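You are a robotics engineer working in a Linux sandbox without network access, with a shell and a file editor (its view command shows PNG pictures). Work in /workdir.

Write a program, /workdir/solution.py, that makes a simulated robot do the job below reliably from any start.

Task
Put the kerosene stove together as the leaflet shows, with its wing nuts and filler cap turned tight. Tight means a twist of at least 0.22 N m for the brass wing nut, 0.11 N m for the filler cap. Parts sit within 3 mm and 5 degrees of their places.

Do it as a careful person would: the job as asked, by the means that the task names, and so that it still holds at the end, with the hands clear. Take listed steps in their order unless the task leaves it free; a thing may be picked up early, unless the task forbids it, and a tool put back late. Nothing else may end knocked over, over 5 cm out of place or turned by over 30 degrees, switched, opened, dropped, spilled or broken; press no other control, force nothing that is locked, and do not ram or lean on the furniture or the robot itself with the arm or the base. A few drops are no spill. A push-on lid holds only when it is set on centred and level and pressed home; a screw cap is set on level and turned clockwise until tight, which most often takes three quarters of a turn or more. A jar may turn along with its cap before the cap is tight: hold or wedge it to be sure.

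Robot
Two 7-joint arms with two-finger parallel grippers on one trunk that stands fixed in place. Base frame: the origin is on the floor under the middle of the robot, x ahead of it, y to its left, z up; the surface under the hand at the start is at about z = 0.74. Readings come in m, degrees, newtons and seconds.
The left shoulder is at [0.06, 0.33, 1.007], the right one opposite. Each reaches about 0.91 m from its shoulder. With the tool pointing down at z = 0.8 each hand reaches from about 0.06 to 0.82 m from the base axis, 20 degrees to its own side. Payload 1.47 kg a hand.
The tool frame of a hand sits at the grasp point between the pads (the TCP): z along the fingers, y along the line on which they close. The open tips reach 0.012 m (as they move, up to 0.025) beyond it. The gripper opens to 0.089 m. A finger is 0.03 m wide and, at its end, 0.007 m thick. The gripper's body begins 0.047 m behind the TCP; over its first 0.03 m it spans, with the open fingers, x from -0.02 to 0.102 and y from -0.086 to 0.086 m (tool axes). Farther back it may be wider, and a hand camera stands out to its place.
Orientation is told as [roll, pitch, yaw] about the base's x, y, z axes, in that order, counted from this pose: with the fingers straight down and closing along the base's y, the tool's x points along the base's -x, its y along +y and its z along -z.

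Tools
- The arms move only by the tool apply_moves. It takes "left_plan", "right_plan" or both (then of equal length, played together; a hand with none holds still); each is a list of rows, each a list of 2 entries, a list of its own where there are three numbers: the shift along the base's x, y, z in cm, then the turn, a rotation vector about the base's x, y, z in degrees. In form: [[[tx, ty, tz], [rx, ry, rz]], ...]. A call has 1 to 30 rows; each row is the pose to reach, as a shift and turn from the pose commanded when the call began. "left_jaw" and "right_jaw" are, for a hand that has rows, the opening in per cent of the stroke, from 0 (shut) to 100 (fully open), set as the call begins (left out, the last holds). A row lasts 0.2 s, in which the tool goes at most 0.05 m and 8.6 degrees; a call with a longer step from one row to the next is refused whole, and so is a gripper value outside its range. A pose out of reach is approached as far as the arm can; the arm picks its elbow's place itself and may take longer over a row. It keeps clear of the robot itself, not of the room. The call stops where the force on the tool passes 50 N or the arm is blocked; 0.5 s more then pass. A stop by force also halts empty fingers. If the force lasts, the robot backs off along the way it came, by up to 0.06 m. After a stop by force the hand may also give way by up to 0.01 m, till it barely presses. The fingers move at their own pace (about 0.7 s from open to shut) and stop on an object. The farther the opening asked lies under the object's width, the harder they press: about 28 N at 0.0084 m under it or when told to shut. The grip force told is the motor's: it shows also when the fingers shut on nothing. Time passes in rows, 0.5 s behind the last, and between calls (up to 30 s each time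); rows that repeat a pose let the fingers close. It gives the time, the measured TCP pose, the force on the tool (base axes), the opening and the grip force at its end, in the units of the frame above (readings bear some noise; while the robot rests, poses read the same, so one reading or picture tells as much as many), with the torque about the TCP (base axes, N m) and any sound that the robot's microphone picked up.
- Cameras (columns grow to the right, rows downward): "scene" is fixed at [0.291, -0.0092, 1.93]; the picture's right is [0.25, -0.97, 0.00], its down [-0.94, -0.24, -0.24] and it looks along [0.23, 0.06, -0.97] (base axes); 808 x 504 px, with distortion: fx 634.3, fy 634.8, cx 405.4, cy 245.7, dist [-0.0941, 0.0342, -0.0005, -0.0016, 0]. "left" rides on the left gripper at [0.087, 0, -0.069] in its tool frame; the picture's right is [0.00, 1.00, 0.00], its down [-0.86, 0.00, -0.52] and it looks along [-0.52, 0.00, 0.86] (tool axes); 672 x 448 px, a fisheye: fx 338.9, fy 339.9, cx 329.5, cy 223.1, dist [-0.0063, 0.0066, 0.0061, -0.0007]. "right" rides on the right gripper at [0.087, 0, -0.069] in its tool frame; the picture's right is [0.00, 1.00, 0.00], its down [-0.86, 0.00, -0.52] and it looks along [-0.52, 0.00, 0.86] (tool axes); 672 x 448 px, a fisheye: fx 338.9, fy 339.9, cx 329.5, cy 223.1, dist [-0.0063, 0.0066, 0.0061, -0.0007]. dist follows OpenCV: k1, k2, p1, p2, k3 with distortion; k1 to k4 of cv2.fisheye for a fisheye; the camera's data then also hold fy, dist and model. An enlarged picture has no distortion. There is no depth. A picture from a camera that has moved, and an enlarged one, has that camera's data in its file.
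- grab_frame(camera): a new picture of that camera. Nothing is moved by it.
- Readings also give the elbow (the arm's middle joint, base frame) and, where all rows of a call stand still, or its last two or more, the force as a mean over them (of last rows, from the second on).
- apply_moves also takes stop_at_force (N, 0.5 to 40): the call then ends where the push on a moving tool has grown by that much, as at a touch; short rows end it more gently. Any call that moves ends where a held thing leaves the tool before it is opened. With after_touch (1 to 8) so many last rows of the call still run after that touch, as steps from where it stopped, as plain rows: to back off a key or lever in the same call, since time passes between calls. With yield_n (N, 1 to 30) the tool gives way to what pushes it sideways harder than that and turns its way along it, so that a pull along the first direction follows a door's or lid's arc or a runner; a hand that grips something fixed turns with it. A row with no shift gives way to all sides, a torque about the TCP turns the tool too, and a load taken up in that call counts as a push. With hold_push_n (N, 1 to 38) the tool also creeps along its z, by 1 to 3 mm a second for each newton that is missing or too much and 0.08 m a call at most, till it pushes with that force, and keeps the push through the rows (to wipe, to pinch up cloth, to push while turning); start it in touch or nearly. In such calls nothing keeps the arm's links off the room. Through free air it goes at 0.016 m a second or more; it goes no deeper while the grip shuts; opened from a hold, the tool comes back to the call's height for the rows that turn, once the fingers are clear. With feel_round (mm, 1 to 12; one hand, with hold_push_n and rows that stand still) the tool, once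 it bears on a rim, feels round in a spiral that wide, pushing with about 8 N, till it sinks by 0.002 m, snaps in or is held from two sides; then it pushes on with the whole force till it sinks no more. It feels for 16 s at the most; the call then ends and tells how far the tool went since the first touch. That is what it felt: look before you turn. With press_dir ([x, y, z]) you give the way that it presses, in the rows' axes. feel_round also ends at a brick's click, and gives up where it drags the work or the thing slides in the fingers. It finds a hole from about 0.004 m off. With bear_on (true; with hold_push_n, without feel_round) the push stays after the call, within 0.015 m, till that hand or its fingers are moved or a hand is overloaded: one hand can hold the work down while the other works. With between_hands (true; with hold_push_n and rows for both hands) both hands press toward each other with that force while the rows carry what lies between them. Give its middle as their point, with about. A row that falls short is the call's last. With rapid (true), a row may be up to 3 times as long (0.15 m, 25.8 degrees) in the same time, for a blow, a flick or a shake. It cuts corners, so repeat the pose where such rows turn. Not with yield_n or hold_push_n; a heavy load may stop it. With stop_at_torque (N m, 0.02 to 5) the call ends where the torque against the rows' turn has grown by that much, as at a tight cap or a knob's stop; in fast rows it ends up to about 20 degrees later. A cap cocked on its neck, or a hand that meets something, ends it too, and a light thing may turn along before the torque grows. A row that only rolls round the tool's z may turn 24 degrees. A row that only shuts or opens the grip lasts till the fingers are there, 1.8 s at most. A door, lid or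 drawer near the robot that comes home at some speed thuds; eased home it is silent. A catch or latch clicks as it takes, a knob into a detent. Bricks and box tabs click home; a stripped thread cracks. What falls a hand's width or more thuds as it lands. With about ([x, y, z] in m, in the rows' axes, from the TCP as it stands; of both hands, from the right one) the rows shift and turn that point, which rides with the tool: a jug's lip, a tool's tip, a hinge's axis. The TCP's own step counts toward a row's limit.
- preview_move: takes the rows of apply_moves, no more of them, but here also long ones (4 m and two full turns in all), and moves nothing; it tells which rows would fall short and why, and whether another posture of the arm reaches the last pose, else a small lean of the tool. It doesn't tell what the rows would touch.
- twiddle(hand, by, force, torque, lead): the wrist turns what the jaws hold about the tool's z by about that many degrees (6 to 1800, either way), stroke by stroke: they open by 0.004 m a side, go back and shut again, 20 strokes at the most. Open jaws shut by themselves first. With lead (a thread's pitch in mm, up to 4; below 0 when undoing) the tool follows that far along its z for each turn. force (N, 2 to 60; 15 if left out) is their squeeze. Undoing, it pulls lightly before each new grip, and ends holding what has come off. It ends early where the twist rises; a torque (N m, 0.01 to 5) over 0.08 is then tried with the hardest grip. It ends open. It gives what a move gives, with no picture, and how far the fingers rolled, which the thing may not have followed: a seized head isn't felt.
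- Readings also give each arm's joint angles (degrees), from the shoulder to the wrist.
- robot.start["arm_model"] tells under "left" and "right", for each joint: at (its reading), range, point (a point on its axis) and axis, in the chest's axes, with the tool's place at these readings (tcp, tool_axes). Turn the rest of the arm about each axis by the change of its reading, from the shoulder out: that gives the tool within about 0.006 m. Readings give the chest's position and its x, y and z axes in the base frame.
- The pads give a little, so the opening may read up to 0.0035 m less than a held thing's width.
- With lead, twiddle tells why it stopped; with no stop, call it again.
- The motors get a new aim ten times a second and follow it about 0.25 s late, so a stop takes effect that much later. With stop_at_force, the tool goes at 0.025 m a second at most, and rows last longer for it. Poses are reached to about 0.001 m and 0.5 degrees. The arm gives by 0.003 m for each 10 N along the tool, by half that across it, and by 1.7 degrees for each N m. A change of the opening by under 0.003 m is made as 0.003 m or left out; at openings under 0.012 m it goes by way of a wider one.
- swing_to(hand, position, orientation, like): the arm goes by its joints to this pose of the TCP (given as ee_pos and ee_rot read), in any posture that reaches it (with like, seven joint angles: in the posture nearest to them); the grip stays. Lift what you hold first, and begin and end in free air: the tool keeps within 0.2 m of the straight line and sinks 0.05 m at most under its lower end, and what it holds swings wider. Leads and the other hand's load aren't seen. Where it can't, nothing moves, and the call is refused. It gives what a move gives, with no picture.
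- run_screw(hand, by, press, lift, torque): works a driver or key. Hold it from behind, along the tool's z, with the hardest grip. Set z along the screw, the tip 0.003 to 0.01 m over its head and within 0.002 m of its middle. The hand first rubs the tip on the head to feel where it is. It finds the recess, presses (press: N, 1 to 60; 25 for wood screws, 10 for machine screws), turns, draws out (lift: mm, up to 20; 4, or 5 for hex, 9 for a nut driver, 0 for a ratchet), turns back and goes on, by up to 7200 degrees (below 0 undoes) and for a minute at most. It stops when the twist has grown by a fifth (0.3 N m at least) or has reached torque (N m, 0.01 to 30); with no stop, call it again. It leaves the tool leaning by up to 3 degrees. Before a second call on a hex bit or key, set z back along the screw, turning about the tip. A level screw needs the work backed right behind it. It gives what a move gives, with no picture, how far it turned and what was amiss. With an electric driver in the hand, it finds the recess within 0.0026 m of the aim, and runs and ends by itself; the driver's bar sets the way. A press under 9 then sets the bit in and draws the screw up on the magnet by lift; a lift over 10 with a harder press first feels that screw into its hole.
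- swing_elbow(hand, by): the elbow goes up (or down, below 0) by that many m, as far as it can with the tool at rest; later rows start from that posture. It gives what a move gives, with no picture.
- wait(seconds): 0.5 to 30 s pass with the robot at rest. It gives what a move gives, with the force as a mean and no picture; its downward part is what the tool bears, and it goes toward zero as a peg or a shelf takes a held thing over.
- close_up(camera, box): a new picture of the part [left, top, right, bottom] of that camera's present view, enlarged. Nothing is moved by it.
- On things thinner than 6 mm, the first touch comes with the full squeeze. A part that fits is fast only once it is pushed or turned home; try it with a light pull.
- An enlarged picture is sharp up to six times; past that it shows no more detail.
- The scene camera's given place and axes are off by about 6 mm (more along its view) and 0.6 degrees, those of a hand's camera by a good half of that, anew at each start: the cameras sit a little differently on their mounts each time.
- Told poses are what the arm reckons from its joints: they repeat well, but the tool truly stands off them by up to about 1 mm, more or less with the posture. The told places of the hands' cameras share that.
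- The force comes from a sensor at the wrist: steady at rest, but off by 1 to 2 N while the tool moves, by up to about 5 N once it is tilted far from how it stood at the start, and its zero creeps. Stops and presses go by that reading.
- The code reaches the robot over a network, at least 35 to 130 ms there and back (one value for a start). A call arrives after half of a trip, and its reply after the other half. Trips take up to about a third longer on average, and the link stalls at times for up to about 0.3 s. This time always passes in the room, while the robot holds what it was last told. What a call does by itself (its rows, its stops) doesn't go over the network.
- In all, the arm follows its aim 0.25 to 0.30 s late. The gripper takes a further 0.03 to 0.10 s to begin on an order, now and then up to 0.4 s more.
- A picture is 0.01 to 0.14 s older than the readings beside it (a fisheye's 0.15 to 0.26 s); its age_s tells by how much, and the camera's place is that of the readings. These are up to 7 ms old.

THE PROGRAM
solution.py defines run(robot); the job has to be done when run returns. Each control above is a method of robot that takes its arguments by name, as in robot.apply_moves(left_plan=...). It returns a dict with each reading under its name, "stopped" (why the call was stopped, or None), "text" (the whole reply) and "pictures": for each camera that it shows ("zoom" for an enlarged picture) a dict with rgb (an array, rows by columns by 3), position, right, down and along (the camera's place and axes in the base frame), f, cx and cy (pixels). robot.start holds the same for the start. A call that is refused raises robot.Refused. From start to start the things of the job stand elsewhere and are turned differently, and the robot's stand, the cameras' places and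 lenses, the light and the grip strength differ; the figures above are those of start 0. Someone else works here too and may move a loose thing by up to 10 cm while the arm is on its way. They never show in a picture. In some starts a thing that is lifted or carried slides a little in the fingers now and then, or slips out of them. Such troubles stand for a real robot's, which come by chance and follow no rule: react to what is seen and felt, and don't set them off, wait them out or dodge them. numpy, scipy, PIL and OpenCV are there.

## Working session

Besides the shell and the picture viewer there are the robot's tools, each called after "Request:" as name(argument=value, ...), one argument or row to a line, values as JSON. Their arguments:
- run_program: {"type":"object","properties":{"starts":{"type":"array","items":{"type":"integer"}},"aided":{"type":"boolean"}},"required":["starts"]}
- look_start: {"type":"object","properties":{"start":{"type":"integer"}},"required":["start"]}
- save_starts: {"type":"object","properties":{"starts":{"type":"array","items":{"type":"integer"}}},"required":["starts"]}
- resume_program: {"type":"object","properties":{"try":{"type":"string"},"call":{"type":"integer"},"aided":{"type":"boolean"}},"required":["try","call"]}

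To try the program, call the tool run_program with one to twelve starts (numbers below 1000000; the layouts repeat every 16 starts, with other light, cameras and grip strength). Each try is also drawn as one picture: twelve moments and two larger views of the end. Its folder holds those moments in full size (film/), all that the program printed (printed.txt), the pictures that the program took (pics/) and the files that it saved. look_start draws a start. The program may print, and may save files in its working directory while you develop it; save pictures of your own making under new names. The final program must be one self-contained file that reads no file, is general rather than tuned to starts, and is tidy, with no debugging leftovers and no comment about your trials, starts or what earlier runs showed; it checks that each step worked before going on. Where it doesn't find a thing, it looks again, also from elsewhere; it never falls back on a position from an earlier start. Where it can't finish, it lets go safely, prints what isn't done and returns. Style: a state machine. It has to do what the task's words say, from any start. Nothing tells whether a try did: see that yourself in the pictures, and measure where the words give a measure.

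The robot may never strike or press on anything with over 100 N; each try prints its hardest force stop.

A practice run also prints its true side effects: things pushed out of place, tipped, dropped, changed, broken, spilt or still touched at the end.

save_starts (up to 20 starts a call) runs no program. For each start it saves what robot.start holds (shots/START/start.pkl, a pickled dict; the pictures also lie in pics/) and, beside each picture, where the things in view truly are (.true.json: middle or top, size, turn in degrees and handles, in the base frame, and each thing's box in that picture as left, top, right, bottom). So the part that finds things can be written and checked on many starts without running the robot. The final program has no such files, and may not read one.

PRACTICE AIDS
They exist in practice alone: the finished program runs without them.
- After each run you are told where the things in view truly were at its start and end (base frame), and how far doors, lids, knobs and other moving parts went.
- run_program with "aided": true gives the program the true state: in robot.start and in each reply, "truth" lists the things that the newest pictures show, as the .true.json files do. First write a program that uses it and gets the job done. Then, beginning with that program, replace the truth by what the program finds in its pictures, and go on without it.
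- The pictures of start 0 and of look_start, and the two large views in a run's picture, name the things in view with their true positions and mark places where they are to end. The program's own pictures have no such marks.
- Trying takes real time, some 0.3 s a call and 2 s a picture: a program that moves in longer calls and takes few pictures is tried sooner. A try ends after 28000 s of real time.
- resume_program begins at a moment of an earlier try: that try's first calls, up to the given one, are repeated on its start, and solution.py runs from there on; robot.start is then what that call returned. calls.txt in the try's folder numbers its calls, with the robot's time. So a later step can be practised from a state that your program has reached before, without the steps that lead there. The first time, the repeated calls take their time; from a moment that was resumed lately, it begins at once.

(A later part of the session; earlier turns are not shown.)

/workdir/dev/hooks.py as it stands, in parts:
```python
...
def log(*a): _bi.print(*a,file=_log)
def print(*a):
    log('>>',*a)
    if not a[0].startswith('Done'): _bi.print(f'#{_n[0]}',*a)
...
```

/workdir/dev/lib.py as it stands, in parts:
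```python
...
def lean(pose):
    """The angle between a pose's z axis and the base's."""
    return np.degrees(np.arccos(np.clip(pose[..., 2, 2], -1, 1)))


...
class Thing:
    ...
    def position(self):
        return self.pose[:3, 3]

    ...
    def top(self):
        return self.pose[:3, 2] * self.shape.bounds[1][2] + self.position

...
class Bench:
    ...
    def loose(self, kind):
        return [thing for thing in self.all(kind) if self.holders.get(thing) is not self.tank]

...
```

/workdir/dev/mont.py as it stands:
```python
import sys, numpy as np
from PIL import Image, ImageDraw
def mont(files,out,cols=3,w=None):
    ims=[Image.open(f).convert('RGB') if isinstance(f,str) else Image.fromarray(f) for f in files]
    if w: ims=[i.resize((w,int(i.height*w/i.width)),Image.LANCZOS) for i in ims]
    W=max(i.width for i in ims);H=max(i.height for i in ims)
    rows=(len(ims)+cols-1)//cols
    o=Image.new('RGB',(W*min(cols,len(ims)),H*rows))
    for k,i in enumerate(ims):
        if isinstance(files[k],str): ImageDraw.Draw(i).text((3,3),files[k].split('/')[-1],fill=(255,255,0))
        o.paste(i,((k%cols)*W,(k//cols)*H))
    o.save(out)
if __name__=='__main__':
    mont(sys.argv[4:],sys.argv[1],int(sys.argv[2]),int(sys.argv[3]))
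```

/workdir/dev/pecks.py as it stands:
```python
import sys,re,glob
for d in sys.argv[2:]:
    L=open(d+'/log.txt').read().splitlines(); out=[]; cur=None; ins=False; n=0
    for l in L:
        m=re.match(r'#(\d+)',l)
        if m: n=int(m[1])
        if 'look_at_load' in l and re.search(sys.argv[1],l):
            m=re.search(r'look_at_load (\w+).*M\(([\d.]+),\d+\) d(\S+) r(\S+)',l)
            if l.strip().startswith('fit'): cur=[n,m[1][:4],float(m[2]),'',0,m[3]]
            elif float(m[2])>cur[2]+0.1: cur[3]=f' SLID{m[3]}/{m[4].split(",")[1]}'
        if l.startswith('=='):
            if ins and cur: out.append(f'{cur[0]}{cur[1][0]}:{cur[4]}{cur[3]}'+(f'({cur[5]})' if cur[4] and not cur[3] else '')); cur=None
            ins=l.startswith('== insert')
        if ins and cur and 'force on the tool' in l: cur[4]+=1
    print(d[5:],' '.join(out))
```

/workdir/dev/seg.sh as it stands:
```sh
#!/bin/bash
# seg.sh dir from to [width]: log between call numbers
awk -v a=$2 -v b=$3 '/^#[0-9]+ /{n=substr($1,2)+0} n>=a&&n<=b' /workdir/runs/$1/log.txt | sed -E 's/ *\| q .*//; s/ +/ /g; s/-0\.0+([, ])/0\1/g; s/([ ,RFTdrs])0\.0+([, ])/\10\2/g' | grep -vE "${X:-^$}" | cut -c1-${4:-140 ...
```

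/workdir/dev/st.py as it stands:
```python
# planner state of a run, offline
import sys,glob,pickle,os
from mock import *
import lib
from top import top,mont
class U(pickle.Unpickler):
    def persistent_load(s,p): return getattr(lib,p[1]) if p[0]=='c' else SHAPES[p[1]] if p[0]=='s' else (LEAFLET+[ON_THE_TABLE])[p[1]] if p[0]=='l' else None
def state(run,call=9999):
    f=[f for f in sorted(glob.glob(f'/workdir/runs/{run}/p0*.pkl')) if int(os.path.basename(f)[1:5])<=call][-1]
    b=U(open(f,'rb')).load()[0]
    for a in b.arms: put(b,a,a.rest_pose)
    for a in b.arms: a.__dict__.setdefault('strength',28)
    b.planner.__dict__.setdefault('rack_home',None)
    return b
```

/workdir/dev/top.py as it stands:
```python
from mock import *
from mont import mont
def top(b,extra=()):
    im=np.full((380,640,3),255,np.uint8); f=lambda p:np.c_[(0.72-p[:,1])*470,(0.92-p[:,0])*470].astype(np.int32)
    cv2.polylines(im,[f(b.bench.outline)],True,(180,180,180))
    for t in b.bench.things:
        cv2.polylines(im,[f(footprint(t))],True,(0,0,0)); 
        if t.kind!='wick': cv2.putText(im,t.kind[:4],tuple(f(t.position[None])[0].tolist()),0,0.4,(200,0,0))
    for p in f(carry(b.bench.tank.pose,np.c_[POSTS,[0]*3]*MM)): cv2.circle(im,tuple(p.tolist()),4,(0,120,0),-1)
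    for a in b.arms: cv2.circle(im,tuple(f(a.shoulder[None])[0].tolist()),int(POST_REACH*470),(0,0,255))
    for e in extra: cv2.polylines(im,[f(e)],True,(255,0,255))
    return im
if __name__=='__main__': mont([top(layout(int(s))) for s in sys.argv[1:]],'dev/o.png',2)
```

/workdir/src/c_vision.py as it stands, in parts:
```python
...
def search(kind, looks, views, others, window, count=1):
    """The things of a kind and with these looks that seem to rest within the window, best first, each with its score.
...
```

```bash
cd /workdir/dev; X='^$' ./seg.sh 046_start96 258 276 170; echo; X='^$' ./seg.sh 046_start95 398 425 150; cat > v_.py <<'E'
from st import *
b=state('046_start92'); b2=state('046_start96',270)
print([(t.kind,t.position.round(3),lean(t.pose).round()) for t in b.bench.loose('wick')])
mont([top(b),top(b2)],'/tmp/m.png',2,760)
E
python v_.py
```

```text
#258 t525 l3 P474.6,154.9,831.4 R0,0.1,-141.9 F-1.2,2.4,2.2 T-0.04,-0.04,0.20 w30.7/28
#259 t526 l3 P474.6,154.9,831.3 R0,0.1,-143.5 F-1.2,2.3,2.2 T-0.02,-0.03,0.19 w30.7/28
#260 t528 l3 P474.6,154.9,831.3 R0,0.1,-145.1 F-0.9,2.3,2.5 T-0.03,0.01,0.19 w30.7/28
#261 t529 l3 P474.6,155.0,831.3 R0,0.1,-146.1 F-0.9,2.0,2.2 T-0.02,0.01,0.47 w30.7/28
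#262 t530 l1 jaw=47.2 P474.3,154.7,831.1 R0,0.1,-147.1 F0,-0.3,-0.1 T0.05,0,-0.01 w41.6/0
#263 t531 l4 P474.6,154.3,871.2 R0.1,0.1,-147.1 F0,0.7,0 T-0.10,0.01,-0.01 w41.6/0
>> Done: cap.
== plan narrow sleeve real 802
 errand narrow sleeve left seat 0.3 -0,0,-105 -> 0,0,-179 cpu 1
== fetch narrow sleeve real 803
#264 t536 l15 jaw=78.7 P433.6,-196.5,902.7 R0.1,0,-105.0 F0,-0.1,0.2 T0.01,0,-0.01 w69.6/0
 fit review narrow sleeve M(0.82,134) d-0.6,-0.7,0 r0,0,0 s-0.3
 fit review spreader M(0.83,78) d0,-2.2,0 r0,0.0,0 s-0.7
 find_near fetch narrow sleeve M(0.88,143) d-0.8,-1.3,0 r0,0,0 s0.2
== pick narrow sleeve real 808
#267 t538 l1 P433.5,-197.4,903.1 R0.1,0,-105.0 F-0.4,0.2,0.1 T-0.04,-0.05,0 w69.6/0
#268 t542 l20 force=4 P433.2,-197.5,808.0 R0.1,0,-105.0 F-0.2,-0.2,-0.1 T0.03,-0.02,0 w69.6/0
#269 t544 l1 jaw=0 P433.2,-197.4,808.0 R0.1,0,-105.0 F-0.2,0,0.1 T0.01,0,0.00 w52.1/28
#270 t546 l7 P432.9,-197.8,903.5 R0.1,0,-105.0 F0.3,-0.1,-0.8 T0.03,0.05,-0.01 w52.1/28
== aim narrow sleeve real 816
#271 t548 l17 P428.3,-176.8,1073.2 R0.1,0.2,-106.4 F-0.1,0,-0.4 T0,-0.01,0 w0.0/17 the held thing left the to SOUND heard: thud
>> Setback: the left hand was stopped on its way (stopped in row 5 (left hand): the held thing left the tool; the commanded pose is now the measured one).
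== recover narrow sleeve real 819
#272 t549 l1 jaw=11.2 P428.3,-176.7,1073.1 R0.2,0.2,-106.3 F-0.7,0,0.3 T0.01,-0.10,0 w9.9/0
#273 t550 l2 P428.1,-176.6,1087.6 R0.2,0.2,-106.3 F-0.1,0.2,-0.2 T-0.01,0,0.01 w9.9/0 SOUND heard: thud, thud
== seek narrow sleeve real 821
#274 t555 l20 P347.1,446.4,1159.5 R0,0.3,-158.1 F0,0.0,-0.2 T0.01,0,0.00 w9.9/0 SOUND heard: thud
#275 t557 rswing_to P590.3,-329.7,1159.8 R0,-0.4,-179.8 F0.2,-0.3,-0.1 T0.05,0.02,0.02 w38.0/0
#276 t564 r30 jaw=100 P400.3,-90.4,939.6 R-25.2,14.9,0 F-0.2,-0.7,-0.2 T0.03,-0.04,-0.02 w88.8/0

#398 t808 l20 force=4 P339.4,-1.9,769.3 R-0.2,-9.9,165.3 F-0.2,0,0.7 T-0.04,-0.04,0 w26.5/0
#399 t809 l1 jaw=0 P339.4,-1.9,769.4 R-0.2,-9.8,165.3 F-0.3,0,0.8 T-0.03,-0.06,0 w14.0/28
#400 t812 l7 P339.3,-2.1,864.2 R-0.2,-9.9,165.3 F-0.4,-0.2,0.4 T0,-0.05,-0.01 w14.0/27
== aim nut real 1134
#401 t818 l24 P653.7,94.3,1004.1 R-0.3,-9.9,26.4 F-0.4,0.5,-0.3 T-0.10,-0.05,-0.02 w13.7/28
 fit look_at_stove tank M(0.59,408) d-0.1,-0.4,0 r0,0,-0.2 s-0.0
#403 t819 l2 P653.1,93.2,1000.6 R-0.2,-9.9,25.9 F-0.2,0.5,-0.2 T-0.10,-0.02,0 w13.7/28
 find_held look_at_load nut M(0.94,162) d1.7,0.3,1.6 r0,0.9,0.3 s0.3
 fit look_at_guide tank M(0.98,41) d0.2,0.6,0 r0,0,0.0 s-0.0
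== insert nut real 1148
#405 t822 l1 P655.1,94.6,986.9 R-0.4,-10.6,26.4 F-0.3,0.4,0 T-0.10,-0.03,-0.01 w13.7/28
#406 t823 l7 force=4 P654.9,94.4,982.7 R-0.4,-10.6,26.4 F-0.5,0.5,0.6 T-0.09,-0.03,-0.01 w13.7/28 the force on the tool chan
#407 t824 l1 P654.6,94.4,987.4 R-0.4,-10.6,26.4 F-0.4,0.5,-0.5 T-0.11,-0.06,-0.02 w13.7/28
#408 t825 l1 P656.1,94.7,986.7 R-0.1,-11.0,26.4 F-0.3,0.6,-0.1 T-0.13,-0.03,-0.02 w13.7/28
#409 t827 l7 force=4 P656.2,95.3,983.3 R-0.3,-11.2,26.4 F-0.6,0.5,0.6 T-0.11,-0.06,-0.01 w13.7/27 the force on the tool chan
#410 t828 l1 P656.4,95.3,986.6 R0,-10.9,26.3 F-0.7,0.8,0 T-0.14,-0.10,-0.04 w13.7/27
#411 t828 l1 P652.9,93.9,986.8 R-0.2,-10.5,26.4 F-0.2,0.6,-0.3 T-0.11,-0.03,-0.02 w13.7/28
#412 t830 l7 force=4 P652.9,93.5,981.2 R-0.2,-10.5,26.4 F-0.4,0.6,-0.4 T-0.12,-0.05,-0.01 w13.7/28 the force on the tool chan
#413 t831 l1 P652.6,93.4,987.0 R-0.2,-10.5,26.4 F-0.4,0.4,-0.3 T-0.09,-0.05,-0.01 w13.7/29
#414 t832 l1 P654.6,96.0,986.9 R-0.2,-10.5,26.4 F-0.2,0.3,-0.2 T-0.07,-0.03,-0.01 w13.7/28
#415 t834 l7 force=4 P655.5,96.8,983.5 R-0.2,-10.5,26.4 F0.4,0.5,2.2 T-0.06,-0.07,0.01 w3.9/26 the force on the tool chan
>> Setback: the nut slipped out of the fingers.
== recover nut real 1175
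#416 t835 l1 jaw=15.6 P654.8,96.1,982.7 R-0.2,-10.5,26.4 F-0.4,0.5,-0.2 T-0.09,-0.05,-0.01 w14.0/0
#417 t837 l5 P654.5,96.4,1042.5 R-0.2,-10.5,26.4 F-0.2,0.5,-0.5 T-0.10,-0.03,-0.01 w14.0/0
== seek nut real 1180
#418 t844 l25 jaw=100 P672.4,131.3,1035.3 R-0.1,13.1,-135.9 F-0.3,0.5,-0.3 T-0.09,-0.04,-0.01 w88.9/0
#419 t845 l3 jaw=100 P673.6,134.4,1034.8 R-0.1,14.9,-120.4 F-0.3,0.4,0 T-0.08,-0.03,-0.02 w88.9/0
#421 t848 l14 jaw=100 P616.8,-26.2,1009.4 R-25.0,14.7,140.1 F-0.5,1.4,-0.7 T-0.19,-0.09,-0.11 w88.9/0
#423 t853 l18 jaw=100 P552.8,-13.6,999.0 R24.8,45.1,-80.2 F-0.9,1.7,0 T-0.19,-0.06,-0.17 w88.9/0
 search discover nut 0 [(0.25, '[661.1,45.2,740.0 | 0,0,46.5]')]
#425 t861 l18 jaw=100 P626.0,-48.4,965.0 R-25.0,14.9,139.9 F-0.4,1.2,-0.7 T-0.17,-0.09,-0.09 w88.9/0
[('wick', array([0.434, 0.367, 0.744]), np.float64(90.0))]
```

View /tmp/m.png

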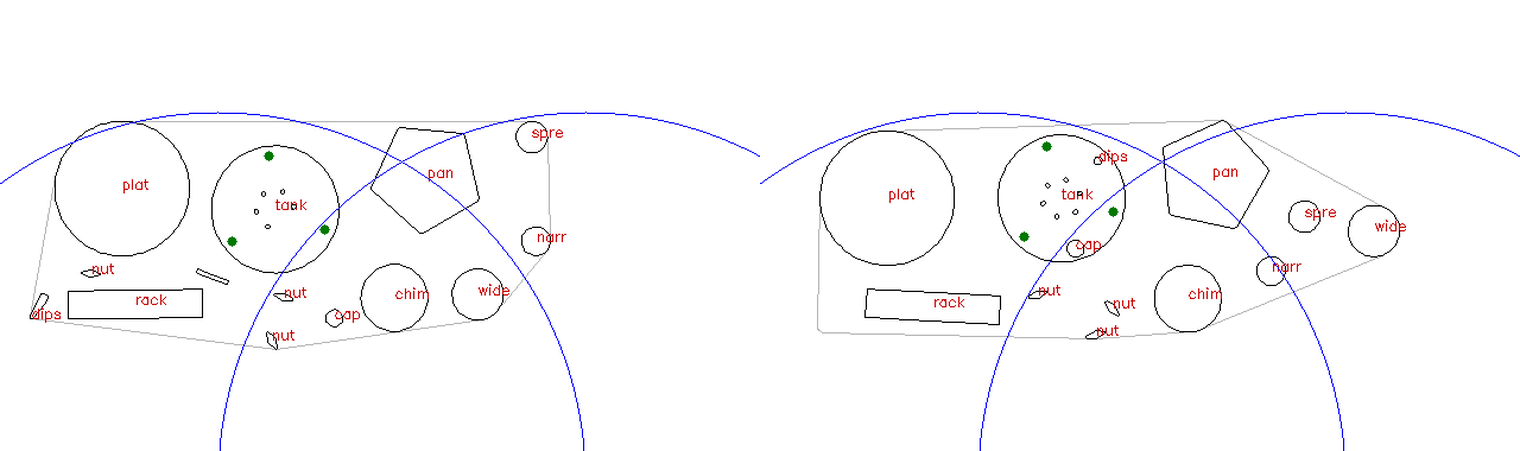

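```bash
cd /workdir/dev; X='^$' ./seg.sh 046_start98 72 100 150; echo; X='^$' ./seg.sh 046_start98 438 461 150; ls ../runs/046_start98/o04[45]* ../runs/046_start98/o00[89]*
```

```text
#72 t201 l27 force=4 P641.2,170.4,828.8 R-0.1,-0.2,-122.1 F-0.2,0.3,0.2 T-0.05,-0.03,0 w40.8/0
#73 t202 l1 jaw=0 P641.1,169.9,829.1 R0.1,0,-122.2 F-0.9,-1.1,1.3 T-0.03,0.19,-0.08 w22.8/28
== slide wick real 370
#74 t204 l7 force=25 P630.2,193.9,828.1 R0.4,-0.4,-122.1 F2.5,-9.0,0.3 T-0.16,-0.05,0.14 w22.3/28
#75 t205 l1 jaw=46.1 P630.2,194.2,828.0 R0.4,-0.5,-122.1 F-0.3,0.3,0.1 T-0.05,-0.04,0 w41.3/0
#76 t207 l8 P630.8,200.7,959.2 R0.2,0.2,-122.1 F-0.1,0.4,-0.1 T-0.06,-0.01,-0.01 w41.3/0
 find_near slide tank M(0.71,605) d-0.1,-0.4,0 r0,0,0.8 s0.0
== plan wick real 383
 errand tank left RELAY [612.9,110.2,739.9 | -0.1,0,-177.7] 11.4 -0,-45,-118 -> -0,-45,-118 cpu 2
== fetch wick real 385
#78 t216 l8 jaw=38.2 P551.1,151.2,1008.3 R-0.1,-44.9,-117.6 F-0.1,0.6,0.4 T-0.03,-0.03,0.05 w34.3/0
 fit review tank M(0.67,478) d-0.6,0.6,-0.1 r0.1,0.1,0.3 s-0.4
 find_near fetch tank M(0.82,904) d-0.8,0,-0.1 r0,0.0,0.2 s-0.3
== pick wick real 396
#81 t220 l1 P550.1,150.3,1008.4 R-0.1,-44.8,-117.6 F-0.2,0.7,0.3 T-0.04,-0.04,0.06 w34.3/0
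#82 t226 l27 force=4 P550.5,150.2,878.5 R-0.1,-44.9,-117.2 F-0.3,0.7,0.8 T0,-0.06,0.06 w34.3/0
#83 t227 l1 jaw=0 P551.0,150.0,878.7 R0,-44.9,-117.3 F2.4,-0.4,0.8 T-0.04,-0.06,-0.02 w13.9/29
== slide wick real 405
#84 t229 l5 force=25 P533.6,159.5,878.6 R0.4,-44.8,-117.3 F7.5,-3.7,0.6 T-0.04,-0.10,0.10 w13.9/28
#85 t230 l1 jaw=38.2 P533.5,159.5,878.5 R0.4,-44.8,-117.3 F-0.2,0.3,0.6 T0.02,-0.05,0.03 w33.6/0
#86 t232 l8 P531.1,161.5,1009.3 R0.2,-44.9,-117.7 F-0.2,0.7,0.4 T-0.04,-0.04,0.05 w33.6/0
 find_near slide tank M(0.53,78) d-0.2,-0.2,0 r-0.1,0.1,-119.5 s-0.0
== plan wick real 424
 errand tank left RELAY [613.0,178.3,739.9 | 0,-0.1,104.8] 11.4 -0,-45,-95 -> -0,-45,-95 cpu 2
== fetch wick real 429
#88 t241 l4 jaw=38.2 P530.4,160.4,1008.2 R0,-44.9,-95.2 F-0.2,0.4,0.3 T0,-0.03,0.03 w33.6/0
 find_near fetch tank M(0.19,198) d-0.9,0.1,0 r0,0,0.1 s-0.1
>> Setback: the tank isn't where it was.
== recover wick real 442
#91 t246 l1 jaw=49 P530.6,160.7,1008.2 R0,-44.9,-95.2 F-0.2,0.4,0.5 T0.01,-0.03,0.03 w43.7/0
#92 t247 l5 P531.2,161.2,1067.8 R0,-44.9,-95.2 F-0.2,0.1,0.7 T0.06,-0.03,0.02 w43.7/0
== seek wick real 446
#93 t254 l29 jaw=100 P618.9,156.3,957.8 R0.2,15.1,80.1 F-0.4,0.3,-0.1 T-0.04,-0.05,0.02 w88.3/0
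#95 t259 l25 jaw=100 P643.9,296.4,1013.7 R-0.1,0.1,-100.1 F0.2,0.2,-0.1 T-0.03,0.05,0 w88.3/0
#97 t261 l6 jaw=100 P500.0,209.2,1010.5 R25.4,15.0,-79.9 F0,0.0,0.4 T-0.01,0.02,-0.01 w88.3/0
 search discover tank 0 [(0.63, '[615.1,109.4,739.8 | 0,0,-176.9]')]
#99 t274 l13 jaw=100 P557.7,88.5,929.0 R0.1,45.0,-159.9 F0.1,-0.1,0.5 T-0.01,0.08,0 w88.3/0

#438 t876 l7 force=4 P589.8,26.9,965.9 R15.6,0.8,164.2 F-0.2,1.0,-0.6 T-0.13,-0.17,0.07 w58.8/27 the force on the tool chan
#439 t877 l1 P589.1,27.3,975.9 R16.4,0.4,164.2 F-0.6,0.7,-2.1 T-0.30,-0.01,0.04 w58.8/28
#440 t878 l1 P588.5,30.3,976.2 R16.9,-0.3,164.8 F-0.7,0,-1.9 T-0.20,-0.04,0.04 w58.8/27
#441 t880 l7 force=4 P588.4,30.5,971.3 R16.7,-0.4,164.8 F-0.8,0.8,-1.0 T-0.18,0.02,0.06 w58.8/28 the force on the tool chan
#442 t880 l1 P588.4,30.2,975.8 R16.8,-0.3,164.7 F-0.6,0.3,-2.3 T-0.27,-0.02,0.04 w58.8/27
#443 t881 l1 P586.0,28.0,975.9 R16.3,0.4,164.2 F-1.1,1.1,-2.1 T-0.33,-0.07,0.06 w58.8/27
#444 t883 l7 force=4 P586.1,27.6,970.9 R16.1,0.3,164.2 F-1.1,0.6,-0.1 T-0.12,0.01,0.07 w58.8/27 the force on the tool chan
#445 t884 l1 P586.9,27.9,976.8 R16.2,0.4,164.2 F-0.6,0.4,-2.0 T-0.27,-0.03,0.04 w58.8/27
#446 t884 l1 P592.3,29.7,976.4 R16.2,0.3,164.2 F-0.9,0.5,-2.0 T-0.27,-0.07,0.05 w58.8/28
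#447 t886 l7 force=4 P592.2,29.3,971.0 R16.2,0.3,164.2 F-0.8,0.7,-1.5 T-0.30,-0.06,0.05 w58.8/27 the force on the tool chan
#448 t887 l1 P592.7,29.7,975.9 R16.2,0.3,164.2 F-0.7,0.5,-2.4 T-0.28,-0.03,0.03 w58.8/27
#449 t888 l1 P592.0,26.5,975.9 R16.2,0.2,164.7 F-0.3,0.8,-2.2 T-0.34,-0.01,0.03 w58.8/28
#450 t890 l7 force=4 P591.6,26.7,965.1 R15.6,0.7,164.5 F-0.1,0.1,0.6 T0.02,-0.27,-0.07 w58.8/27
#451 t891 l2 force=4 P591.6,26.9,959.0 R15.7,0.5,164.4 F-0.2,-0.5,-0.2 T-0.13,-0.30,-0.17 w58.3/27
== release plate real 1313
#452 t892 l1 jaw=81.6 P591.7,27.0,959.1 R16.1,0.1,164.9 F-0.6,0.4,0.5 T-0.06,-0.09,0.04 w72.7/0
#453 t893 l3 P591.6,26.9,991.1 R16.1,0.1,164.8 F-0.5,0.4,0.7 T-0.05,-0.06,0.03 w72.7/0
== check plate real 1316
 fit look_at_guide tank M(0.47,62) d1.7,-1.5,0 r0,0,0 s0.1
 fit shows_seated plate M(0.36,108) d0.3,-0.1,2.7 r1.1,-2.1,-1.5 s0.1
#455 t897 l14 jaw=100 P565.9,121.4,1052.6 R-24.8,14.9,80.4 F-0.7,0.4,0.8 T-0.02,-0.04,0.02 w88.8/0
 fit look_at_stove tank M(0.45,538) d0.9,-0.8,0 r0,0,-0.5 s0.3
 fit shows_seated plate M(0.26,114) d0.5,0.2,1.9 r0.7,-2.0,0.6 s-0.0
#458 t901 l17 jaw=100 P649.1,204.9,1158.2 R25.0,14.9,-179.6 F-0.6,0.2,0.5 T-0.01,-0.06,0.05 w88.8/0
 fit look_at_stove tank M(0.40,453) d0.6,0.8,0 r0,0,0 s-0.1
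 search_stove look_at_stove tank M(0.15,175) d-31.3,-22.5,1.1 r-0.2,0.1,-8.7 s0.0
 search look_at_stove tank 0 [(0.3, '[591.2,92.8,740.0 | 0,0.0,-1.2]')]
>> Setback: the tank was moved.
== recover plate real 1336
#460 t907 l1 jaw=100 P649.1,204.9,1158.3 R25.0,15.0,-179.7 F-0.9,0.2,0.7 T0.01,-0.07,0.06 w88.8/0
== plan plate real 1340
>> Looking again for the plate.
== seek plate real 1340
== plan plate real 1340
>> Looking again for the plate.
== seek plate real 1340
== plan plate real 1340
>> Looking again for the plate.
== seek plate real 1340
== plan plate real 1340
>> Looking again for the plate.
== seek plate real 1340
== plan plate real 1340
>> Looking again for the plate.
== seek plate real 1340
== plan plate real 1340
>> Looking again for the plate.
== seek plate real 1340
== plan plate real 1340
>> Looking again for the plate.
== seek plate real 1340
== plan plate real 1340
== finish plate real 1340
#461 t910 l12 P347.2,446.4,1159.9 R0,0.3,-157.8 F-0.4,0.5,0.7 T-0.08,-0.05,0.01 w88.8/0
>> Not done: plate, nut, nut, nut, pan ring.
../runs/046_start98/o0080_fetch_tank.jpg
../runs/046_start98/o0087_slide_tank.jpg
../runs/046_start98/o0090_fetch_tank.jpg
../runs/046_start98/o0454_look_at_guide_tank.jpg
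../runs/046_start98/o0454_shows_seated_plate.jpg
../runs/046_start98/o0456_look_at_stove_tank.jpg
../runs/046_start98/o0457_shows_seated_plate.jpg
../runs/046_start98/o0459_look_at_stove_tank.jpg
```

```bash
cd /workdir/dev; X=' l1 P' ./seg.sh 046_start98 404 438 150; python mont.py /tmp/m.png 3 520 ../runs/046_start98/o04[12]*load_plate.jpg ../runs/046_start98/o04[12]*guide_tank.jpg ../runs/046_start98/o0454_shows* ../runs/046_start98/o0457_shows* ../runs/046_start98/o0456_look* ../runs/046_start98/o0459*; cd ..; python dev/pecks.py . runs/04[56]_* | cut -c1-200
```

```text
#404 t819 l20 force=4 P593.0,391.1,768.6 R-0.2,-0.2,98.3 F-0.4,0.5,0.6 T-0.07,-0.04,0.01 w18.0/0
#405 t820 l1 jaw=0 P593.0,391.1,768.6 R-0.4,-0.2,98.3 F-0.6,0.4,0.6 T-0.08,-0.19,0.02 w5.6/27
== slide plate real 1194
#406 t827 l30 force=25 P494.1,379.5,813.2 R10.6,-0.4,98.3 F0.2,0.9,-0.3 T-0.09,-0.24,0.05 w5.3/26
#407 t829 l10 force=25 P450.8,374.7,803.0 R8.1,-0.6,98.2 F-0.1,1.1,-0.2 T-0.17,-0.19,0.04 w5.3/27
#408 t830 l1 jaw=20.2 P450.8,374.6,803.2 R8.0,-0.6,98.2 F-0.4,0.9,0.5 T-0.13,-0.06,0.04 w18.0/0
#409 t832 l6 P451.5,374.7,898.1 R8.0,-0.6,98.2 F-0.1,0.9,0.5 T-0.14,-0.02,0.02 w18.0/0
 find_near slide plate M(0.64,312) d0.5,0.2,0 r0,0,0.7 s0.4
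== plan plate real 1210
 errand plate left seat 0.9 12,-6,-136 -> 17,0,163 cpu 1
== fetch plate real 1211
#411 t839 l18 jaw=89.9 P627.0,327.3,859.3 R12.2,-6.6,-135.4 F-0.5,0.7,0.7 T-0.09,-0.06,0.02 w79.6/0
 fit review plate M(0.67,234) d-1.5,-0.9,0.1 r0,0,-0.2 s0.6
 fit review rack M(0.56,80) d0.8,3.5,0 r0,0,2.8 s-0.0
 find_near fetch plate M(0.69,318) d-1.3,-1.0,0 r0,0,-0.1 s0.1
== pick plate real 1219
#415 t846 l20 force=4 P625.4,326.9,766.7 R12.1,-6.5,-135.4 F-0.6,0.5,1.4 T-0.05,-0.03,0.02 w80.0/0 the force on the tool chan
#416 t847 l1 jaw=0 P626.0,328.0,769.6 R12.1,-6.3,-135.4 F-2.6,1.8,6.2 T0.11,0.01,0.03 w58.8/28
#417 t849 l7 P625.2,327.6,861.3 R12.6,-6.5,-135.5 F-0.6,0.5,-2.0 T-0.22,-0.23,0.03 w58.8/27
== aim plate real 1229
#418 t854 l20 P590.8,27.9,994.4 R16.7,-0.2,163.2 F-0.6,0.6,-1.8 T-0.27,-0.03,0.04 w58.8/28
 fit look_at_stove tank M(0.60,196) d-0.4,1.0,0 r0,0.0,0.7 s0.3
#420 t855 l2 P591.9,28.2,990.8 R16.4,-0.2,163.6 F-0.7,0.7,-1.8 T-0.30,-0.04,0.05 w58.8/28
 find_held look_at_load plate M(0.74,164) d1.3,-0.9,0.4 r-0.4,-0.5,0.6 s-0.0
 fit look_at_guide tank M(0.49,37) d-2.0,1.0,0 r0,0,0 s-0.0
== insert plate real 1240
#422 t858 l2 P589.6,28.3,976.0 R16.4,0.1,164.2 F-0.3,0.4,-1.7 T-0.25,0,0.04 w58.8/27
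#423 t859 l7 force=4 P589.3,28.5,971.6 R16.4,0.1,164.1 F-0.6,0.8,-1.2 T-0.29,-0.04,0.04 w58.8/27 the force on the tool chan
#426 t862 l7 force=4 P587.8,29.1,971.3 R16.0,0.3,164.6 F-0.6,0.4,-1.4 T-0.24,-0.04,0.04 w58.8/28 the force on the tool chan
#429 t866 l7 force=4 P590.8,27.5,970.4 R16.1,0.3,164.5 F-0.3,-0.6,-1.8 T-0.33,0.02,-0.02 w58.8/28 the force on the tool chan
#432 t869 l7 force=4 P588.4,27.7,971.2 R16.0,0.3,164.7 F-0.4,0.4,-1.0 T-0.23,-0.01,0.02 w58.8/28 the force on the tool chan
#435 t872 l7 force=4 P591.0,30.4,971.4 R16.1,0,164.2 F-0.6,0.7,-1.1 T-0.28,-0.03,0.05 w58.8/28 the force on the tool chan
#438 t876 l7 force=4 P589.8,26.9,965.9 R15.6,0.8,164.2 F-0.2,1.0,-0.6 T-0.13,-0.17,0.07 w58.8/27 the force on the tool chan
045_start76 72w:0 89w:1(0.1,-0.0,-0.1) 106w:0 123w:0 140w:0 157w:0 174d:0 194c:1(-0.1,-0.3,-0.1) 280n:1(0.4,-0.1,0.1) 299s:0 319w:0 336c:0 353n:1(0.3,0.3,0.2) 380p:0 397n:1(0.3,-0.2,0.2) 495n:3(0.4,0.
045_start77 62w:0 79w:0 97w:0 115w:0 132w:0 SLID0.1,0.1,-0.8/-0.3 149w:0 169d:0 186c:1(-0.3,-0.0,-0.2) 266n:1(-0.2,0.4,-0.2) 285s:0 SLID1.6,0.4,4.9/0.8 313w:1 SLID-0.9,-2.6,9.2/-0.9 328w:0 347c:0 363n
045_start78 74w:0 91w:0 108w:0 126w:0 143w:0 160w:0 187d:0 SLID1.8,0.1,-0.9/5.4 204c:1(-0.5,-0.0,-0.3) 308n:0 336n:0 375s:0 394w:0 411c:0 427n:1(0.4,-0.1,0.1) 442n:1(0.1,0.1,0.1) 469p:0 486n:1(0.6,0.1
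045_start79 65w:0 82w:0 99w:0 116w:0 133w:0 SLID-1.6,-0.1,3.5/2.7 150w:0 SLID1.5,0.3,-2.3/-0.9 169d:0 197c:1(0.3,-0.1,0.1) 280n:1(0.1,0.1,-0.1) 299s:0 318w:0 337c:0 365p:0 382n:1(0.1,0.0,0.1) 470n:1(-
045_start80 62w:0 SLID2.0,0.1,-2.4/-1.2 79w:0 SLID-1.5,-0.4,1.9/1.6 96w:0 113w:0 130w:0 147w:0 165d:0 184c:1(0.1,-0.0,0.1) 268n:1(0.1,0.1,-0.0) 287s:0 304w:0 323c:0 SLID0.0,1.2,1.1/-0.0 340n:1(0.2,-0.
045_start81 65w:0 82w:0 99w:0 116w:0 135w:0 152w:0 179d:1(0.1,-0.1,0.4) 196d:0 216c:1(0.0,0.1,0.1) 292n:1(0.3,-0.4,0.4) 309s:0 326w:0 343c:0 SLID-0.3,-1.8,2.0/0.0 360n:0 387p:3(0.2,-0.1,-0.1) 412n:1(0
045_start82 85w:0 102w:0 119w:0 136w:0 153w:1(0.1,-0.0,-0.1) 170w:0 187d:0 205c:1(-0.8,0.0,-0.4) 289n:0 306s:0
045_start83 62w:0 79w:0 96w:0 113w:0 130w:14 SLID-5.3,0.3,-5.7/-9.7 186w:0 204d:1(0.3,-1.0,-0.0) 222c:1(0.1,-0.5,0.1) 298n:0 313s:1(0.2,0.1,0.0) 332s:0 349w:0 SLID-2.4,0.7,-4.8/-5.0 366c:0 SLID1.3,-4.
045_start84 68w:0 86w:0 104w:0 122w:0 141w:0 158w:0 175d:0 193d:0 212c:1(0.6,-0.1,0.3) 293n:1(-0.1,0.1,-0.0) 310s:0 327w:0 346c:0 363n:1(0.4,-0.2,0.2) 391p:4(-0.4,-0.3,-0.2) 421n:3(0.3,0.0,0.1) 518n:1
045_start85 71w:0 88w:0 105w:0 122w:0 139w:0 156w:0 184d:1 SLID6.6,-0.4,-9.5/26.4 204c:1(0.4,-0.1,0.2) 289n:0 306s:0 323w:0 355c:0 372n:1(-0.1,-0.1,0.0) 385n:1(-0.9,0.2,-0.3) 410p:0 427n:1(0.1,0.0,0.1
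045_start86 69w:0 86w:0 103w:0 120w:0 137w:0 155w:0 183d:0 202c:1(0.2,-0.1,0.2) 323n:0 337n:0 373n:1(0.4,0.3,0.4) 390s:0 409w:0 426c:0 443n:1(0.1,-0.2,0.1) 517p:0 SLID1.5,-0.3,4.7/-1.4 536n:3(-0.1,-0.
045_start87 97n:0 112n:1(0.2,0.3,0.3) 150w:0 167w:0 184w:0 199c:0 SLID1.1,0.5,1.0/-0.0 215c:0 243w:0 260w:0 278w:0 295d:0 314c:1(-0.2,0.1,-0.1) 393n:0 410s:0 427w:0 446c:0 SLID0.6,-1.0,1.3/0.0 461n:0Traceback (most recent call last):
  File "/workdir/dev/pecks.py", line 10, in <module>
    elif float(m[2])>cur[2]+0.1: cur[3]=f' SLID{m[3]}/{m[4].split(",")[1]}'
                     ~~~^^^
TypeError: 'NoneType' object is not subscriptable
```

View /tmp/m.png

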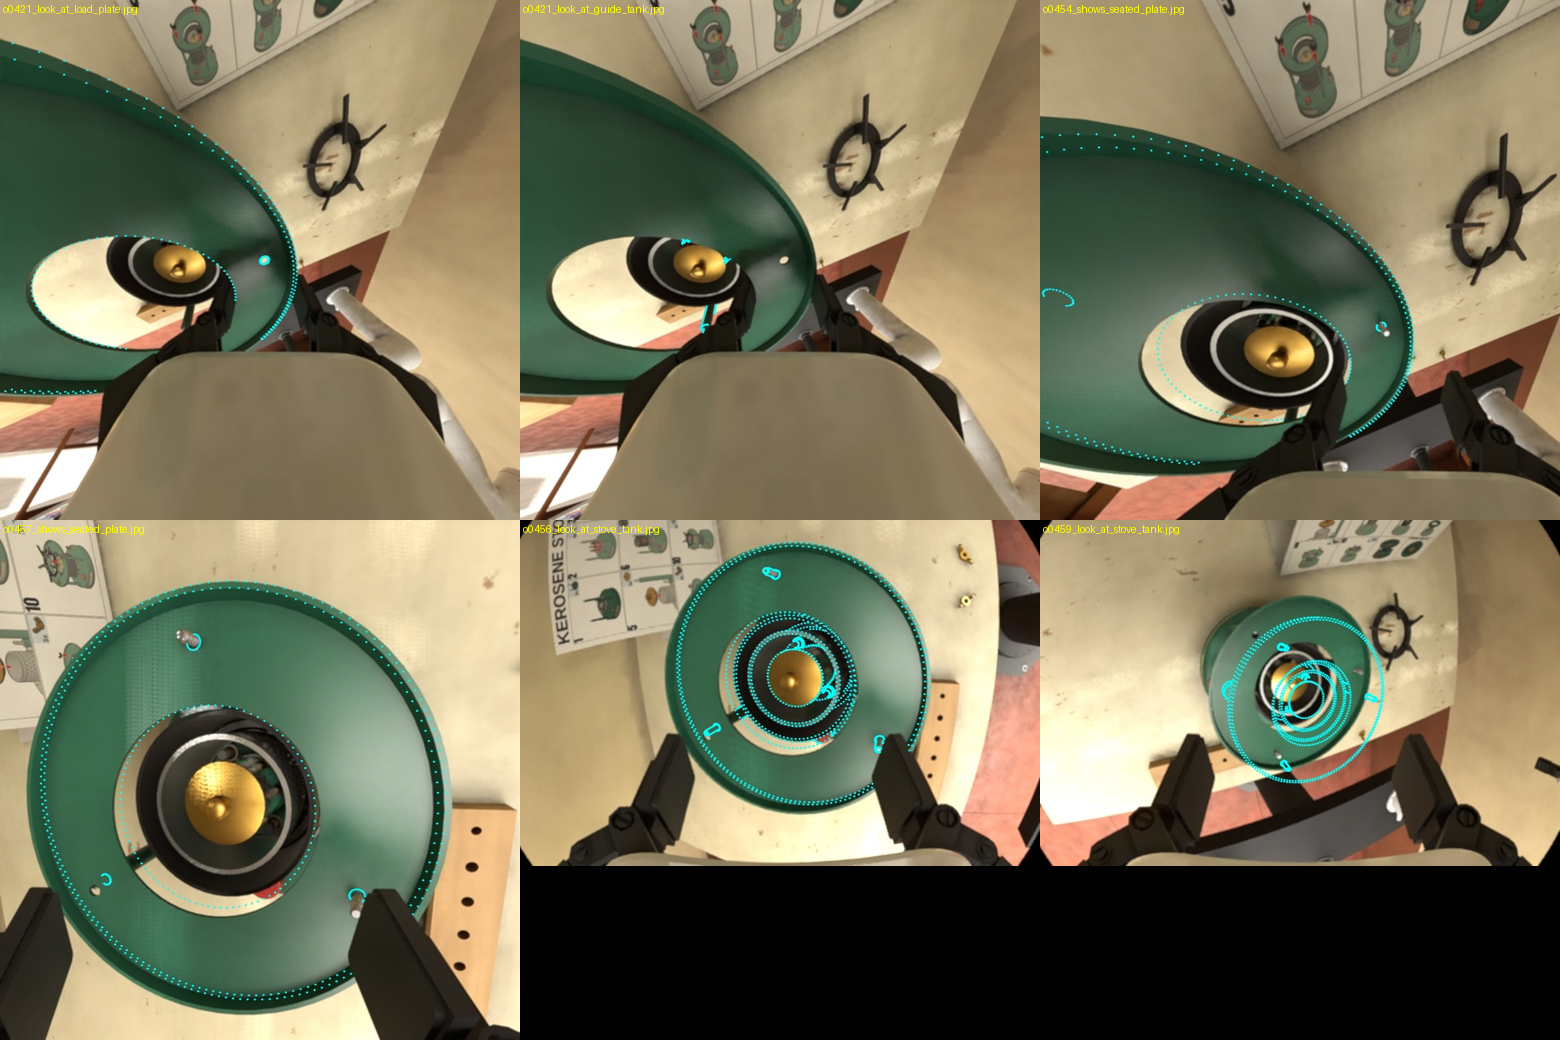

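```bash
cd /workdir; cat > dev/ins.py <<'E'
# every insertion of a kind: what the looks gave, pecks, and force and torque change at the end
import glob,re,sys,os,numpy as np
kind=sys.argv[1]
V=lambda l,k:np.array(re.search(rf' {k}(-?\d\S+)',l)[1].split(','),float)
for d in sys.argv[2:]:
    if not os.path.exists(d+'/log.txt'): continue
    L=open(d+'/log.txt').read().splitlines(); st=''; er=''; 
    for l in L:
        if l.startswith('  errand'): er=l[9:]
        if l.startswith('=='):
            new=l.split()[1]
            if st=='insert' and re.match(kind,er) and ' seat' in er and rows:
                n=sum(1 for r in rows if re.search(r' [lr][5-9] force',r) )
                ups=[r for r in rows if 'force=' not in r]
                print(os.path.basename(d)[:3]+d[-3:].replace('t','_'),rows[0].split()[0],er[:6],' '.join(looks),'| n',len(ups)//2+1,'dP',(V(rows[-1],'P')-V(rows[0],'P')).round(1),'dF',(V(rows[-1],'F')-V(ups[-1],'F')).round(1)[2],'dT',np.linalg.norm(V(rows[-1],'T')-V(ups[-1],'T')).round(2),new if new!='release' else '')
            st=new
            if st=='aim': looks=[]
            rows=[]
        elif l.startswith('#'): rows.append(l)
        elif st=='aim' and (m:=re.match(r'\s+\S+ look_at_(\w)\w+ .*M(\S+) d(\S+) r(\S+)',l)):
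            looks.append(f"{m[1]}{m[2].replace('0.','.')}"+(f"{m[3]}/{m[4]}" if m[1]=='l' else ','.join(m[3].split(',')[:2])+('/'+m[4].split(',')[2] if m[1]=='s' else '')))
E
python dev/ins.py plate runs/04[2-6]_*
```

```text
042_64 #372 plate  s(.62,209)0.1,-0.7/0.4 l(.74,156)0.9,-0.0,0.3/0.4,-0.0,0.0 l(.74,154)0.9,0.1,0.5/0.6,-0.1,0.0 g(.53,41)-0.2,-0.4 | n 1 dP [  0.2   0.7 -17.3] dF 0.2 dT 0.16 
042_65 #427 plate  s(.59,143)1.3,-0.3/0.7 l(.51,107)-0.2,0.3,0.4/0.1,0.4,0.2 l(.63,134)-0.3,-0.1,5.0/-1.4,-1.0,-0.3 g(.74,25)0.0,-1.6 | n 1 dP [  0.    0.  -14.2] dF 0.1 dT 0.12 
042_66 #373 plate  s(.64,145)-0.6,-0.5/0.2 l(.74,145)-0.2,-0.4,0.0/0.1,2.2,0.5 l(.77,151)-0.3,-0.4,0.1/0.2,2.2,0.6 g(.82,14)-0.4,0.0 | n 1 dP [ -0.8   0.2 -17.7] dF -1.2 dT 0.08 
042_67 #419 plate  s(.59,144)1.3,-0.5/-0.5 l(.76,136)0.3,0.4,0.1/0.5,0.3,-0.5 l(.83,147)0.3,-0.1,-1.5/-0.4,-0.6,-0.8 g(.75,42)0.2,0.5 | n 1 dP [ -0.1   0.4 -16.7] dF 0.3 dT 0.12 
042_68 #381 plate  s(.83,270)-0.4,-0.6/-0.1 l(.81,178)0.9,-0.2,-0.3/-0.2,-0.4,0.5 g(.82,76)-0.9,1.0 | n 1 dP [ -0.2  -0.8 -16.9] dF 0.2 dT 0.06 
042_69 #382 plate  s(.82,188)-0.2,0.8/0.1 l(.83,153)0.0,-0.1,0.2/-0.0,0.1,0.2 g(.81,21)-0.2,1.3 | n 1 dP [  0.2  -0.4 -17. ] dF 0.1 dT 0.08 
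042_70 #402 plate  s(.67,213)0.2,-0.7/-0.1 l(.76,197)0.8,0.3,-0.3/0.1,-0.2,0.4 l(.79,204)0.7,0.4,-0.6/0.2,0.1,0.8 g(.69,79)0.3,0.2 | n 1 dP [  0.3   0.4 -17.5] dF 0.4 dT 0.07 
042_72 #389 plate  s(.47,113)-0.2,0.2/0.6 l(.78,157)-0.2,-0.0,0.7/-0.2,-0.2,0.1 l(.78,161)-0.3,-0.4,2.2/-1.3,0.4,0.2 g(.89,32)0.6,-0.5 | n 1 dP [ -0.2  -0.5 -17. ] dF 0.2 dT 0.03 
042_73 #393 plate  s(.69,234)-1.4,1.0/-0.1 l(.71,177)-0.3,-0.2,-0.2/-0.3,0.2,-0.4 l(.70,176)-0.5,-0.2,-0.2/-0.3,0.3,-0.5 g(.63,69)1.4,-0.9 | n 1 dP [ -0.5  -0.2 -18. ] dF -0.2 dT 0.07 
043_66 #600 plate  s(.51,135)0.7,0.3/0.9 l(.80,163)0.7,-0.2,-0.5/0.1,-0.6,0.2 l(.83,170)0.8,-0.3,-0.7/-0.1,-1.1,0.0 g(.69,22)-0.3,0.4 | n 1 dP [  0.   -0.3 -17.1] dF 0.2 dT 0.08 
043_70 #362 plate  s(.54,168)0.1,1.8/-0.2 l(.79,206)0.6,-0.2,-0.8/0.2,-0.1,0.1 l(.74,194)0.8,-0.2,-0.7/0.1,-0.4,-0.1 g(.64,68)0.4,-1.0 | n 1 dP [  0.    0.  -16.7] dF 0.1 dT 0.05 
044_68 #572 plate  s(.66,126)-0.8,-0.7/-0.0 l(.80,197)0.0,-0.4,-0.7/-0.3,0.2,-0.2 g(.81,128)0.3,1.2 | n 1 dP [  0.5   0.  -17.6] dF 0.2 dT 0.06 
045_76 #382 plate  s(.70,185)1.1,-0.3/0.3 l(.75,188)-0.1,0.1,-0.7/0.0,0.2,0.3 l(.81,201)0.1,-0.0,-0.9/-0.2,-0.1,0.1 g(.87,79)-0.1,0.5 | n 1 dP [ -0.3  -0.3 -17.1] dF 0.2 dT 0.06 
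045_77 #436 plate  s(.71,207)0.8,0.2/-0.2 l(.67,173)0.3,0.3,-0.6/-0.1,-0.5,0.2 l(.77,201)0.3,0.3,-1.3/-0.2,0.2,0.2 g(.84,84)-1.1,0.6 | n 1 dP [  1.    0.1 -18.3] dF 0.2 dT 0.01 
045_78 #471 plate  s(.69,205)-0.1,0.5/-0.3 l(.64,157)0.2,0.3,0.1/0.6,-0.1,0.2 l(.72,163)0.2,-0.4,-1.1/-0.7,-0.8,-0.5 g(.53,49)1.2,-0.1 | n 1 dP [ -1.1  -0.2 -16.9] dF 0.1 dT 0.03 
045_79 #367 plate  s(.77,211)1.0,-0.1/0.1 l(.79,154)0.9,0.5,0.1/0.7,-0.3,-0.4 l(.83,158)0.9,-0.0,-1.6/-0.2,-0.7,0.3 g(.74,32)1.0,-0.3 | n 1 dP [ -0.4  -0.4 -16.9] dF 1.3 dT 0.21 
045_80 #380 plate  s(.58,124)1.2,-0.3/0.5 l(.54,100)0.5,-0.1,2.3/-1.0,-0.7,-0.5 l(.82,162)0.6,-0.4,5.4/-1.8,0.0,-0.2 g(.64,45)-0.6,0.2 | n 1 dP [ -0.3  -0.3 -17. ] dF 0.2 dT 0.05 
045_81 #389 plate  s(.66,187)-0.2,-0.1/0.1 l(.81,151)0.2,-0.1,-0.1/0.0,-0.4,-0.1 g(.81,39)-0.9,1.8 | n 3 dP [  1.4  -1.1 -14.8] dF -0.3 dT 0.05 
045_83 #400 plate  s(.82,199)-1.7,1.3/0.3 l(.80,255)0.4,-0.4,-0.3/-0.1,-0.3,-0.2 l(.80,255)0.5,-0.5,-0.4/-0.1,-0.3,-0.2 g(.80,36)0.8,-0.6 | n 1 dP [ -0.3   0.8 -26.2] dF 1.1 dT 0.22 
045_84 #393 plate  s(.86,206)0.2,-0.2/0.4 l(.79,158)-0.4,-0.3,-0.2/-0.3,-0.4,0.3 l(.79,157)-0.5,-0.3,-0.2/-0.3,-0.3,0.3 g(.96,69)0.5,-1.0 | n 5 dP [ -1.1   1.  -17.5] dF 0.5 dT 0.04 
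045_85 #412 plate  s(.64,238)-1.0,0.6/-0.3 l(.76,188)0.5,-0.6,-0.8/-0.4,-0.1,-0.3 l(.75,186)0.6,-0.6,-0.9/-0.4,-0.1,-0.3 g(.65,76)0.0,-0.4 | n 1 dP [  0.1   0.4 -16.8] dF 0.2 dT 0.05 
045_86 #519 plate  s(.76,184)-0.5,-0.2/0.1 l(.53,114)1.2,0.2,0.0/0.3,0.1,0.3 l(.69,153)1.5,-0.3,4.7/-1.3,-1.4,-0.4 g(.83,35)0.1,-0.8 | n 1 dP [  0.    0.  -18.2] dF 0.4 dT 0.01 
046_88 #390 plate  s(.61,129)-0.0,0.4/-0.2 l(.87,162)0.2,-0.3,0.4/-0.5,0.2,0.4 g(.89,24)-0.3,-1.3 | n 1 dP [ -0.4   0.2 -17.6] dF -0.1 dT 0.05 
046_89 #365 plate  s(.66,221)0.8,1.0/0.6 l(.80,179)0.8,0.1,-0.6/0.4,0.1,0.2 g(.75,69)-0.5,0.6 | n 6 dP [  0.3  -2.3 -18. ] dF 0.9 dT 0.17 
046_91 #450 plate  s(.68,158)0.7,1.4/0.2 l(.80,160)0.0,0.3,-0.3/0.3,-0.2,0.3 g(.97,33)-0.4,-0.9 | n 1 dP [  0.   -0.4 -17.8] dF 0.3 dT 0.02 
046_93 #506 plate  s(.87,218)0.4,0.4/0.3 l(.81,145)0.6,-0.0,-0.4/0.0,-0.3,0.0 g(.79,37)0.2,-0.8 | n 1 dP [ -0.1   0.4 -18.2] dF -0.2 dT 0.04 
046_94 #406 plate  s(.87,206)0.2,-0.9/0.5 l(.82,158)0.4,0.2,-0.1/-0.0,-0.5,0.3 g(.90,18)-0.5,0.2 | n 1 dP [ -0.5   0.4 -17.1] dF 0.3 dT 0.04 
046_95 #388 plate  s(.71,196)0.3,0.2/0.4 l(.80,148)-0.7,0.3,0.2/0.0,-0.3,-0.5 g(.67,16)0.9,0.3 | n 1 dP [ -1.4   0.  -18.7] dF -0.6 dT 0.09 
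046_97 #429 plate  s(.78,255)0.8,1.4/0.2 l(.79,174)0.0,-0.5,-0.3/-0.4,0.2,-0.0 g(.83,80)-0.5,-1.9 | n 1 dP [  0.3  -0.3 -18. ] dF -0.1 dT 0.02 
046_98 #422 plate  s(.60,196)-0.4,1.0/0.7 l(.74,164)1.3,-0.9,0.4/-0.4,-0.5,0.6 g(.49,37)-2.0,1.0 | n 10 dP [  2.   -1.4 -17. ] dF 2.0 dT 0.41 
046_99 #443 plate  s(.54,150)-1.8,2.0/0.5 l(.76,174)0.5,-0.2,-0.6/-0.1,-0.2,0.2 g(.75,68)1.6,-0.3 | n 1 dP [  0.9   0.5 -17.9] dF -0.1 dT 0.03 
```

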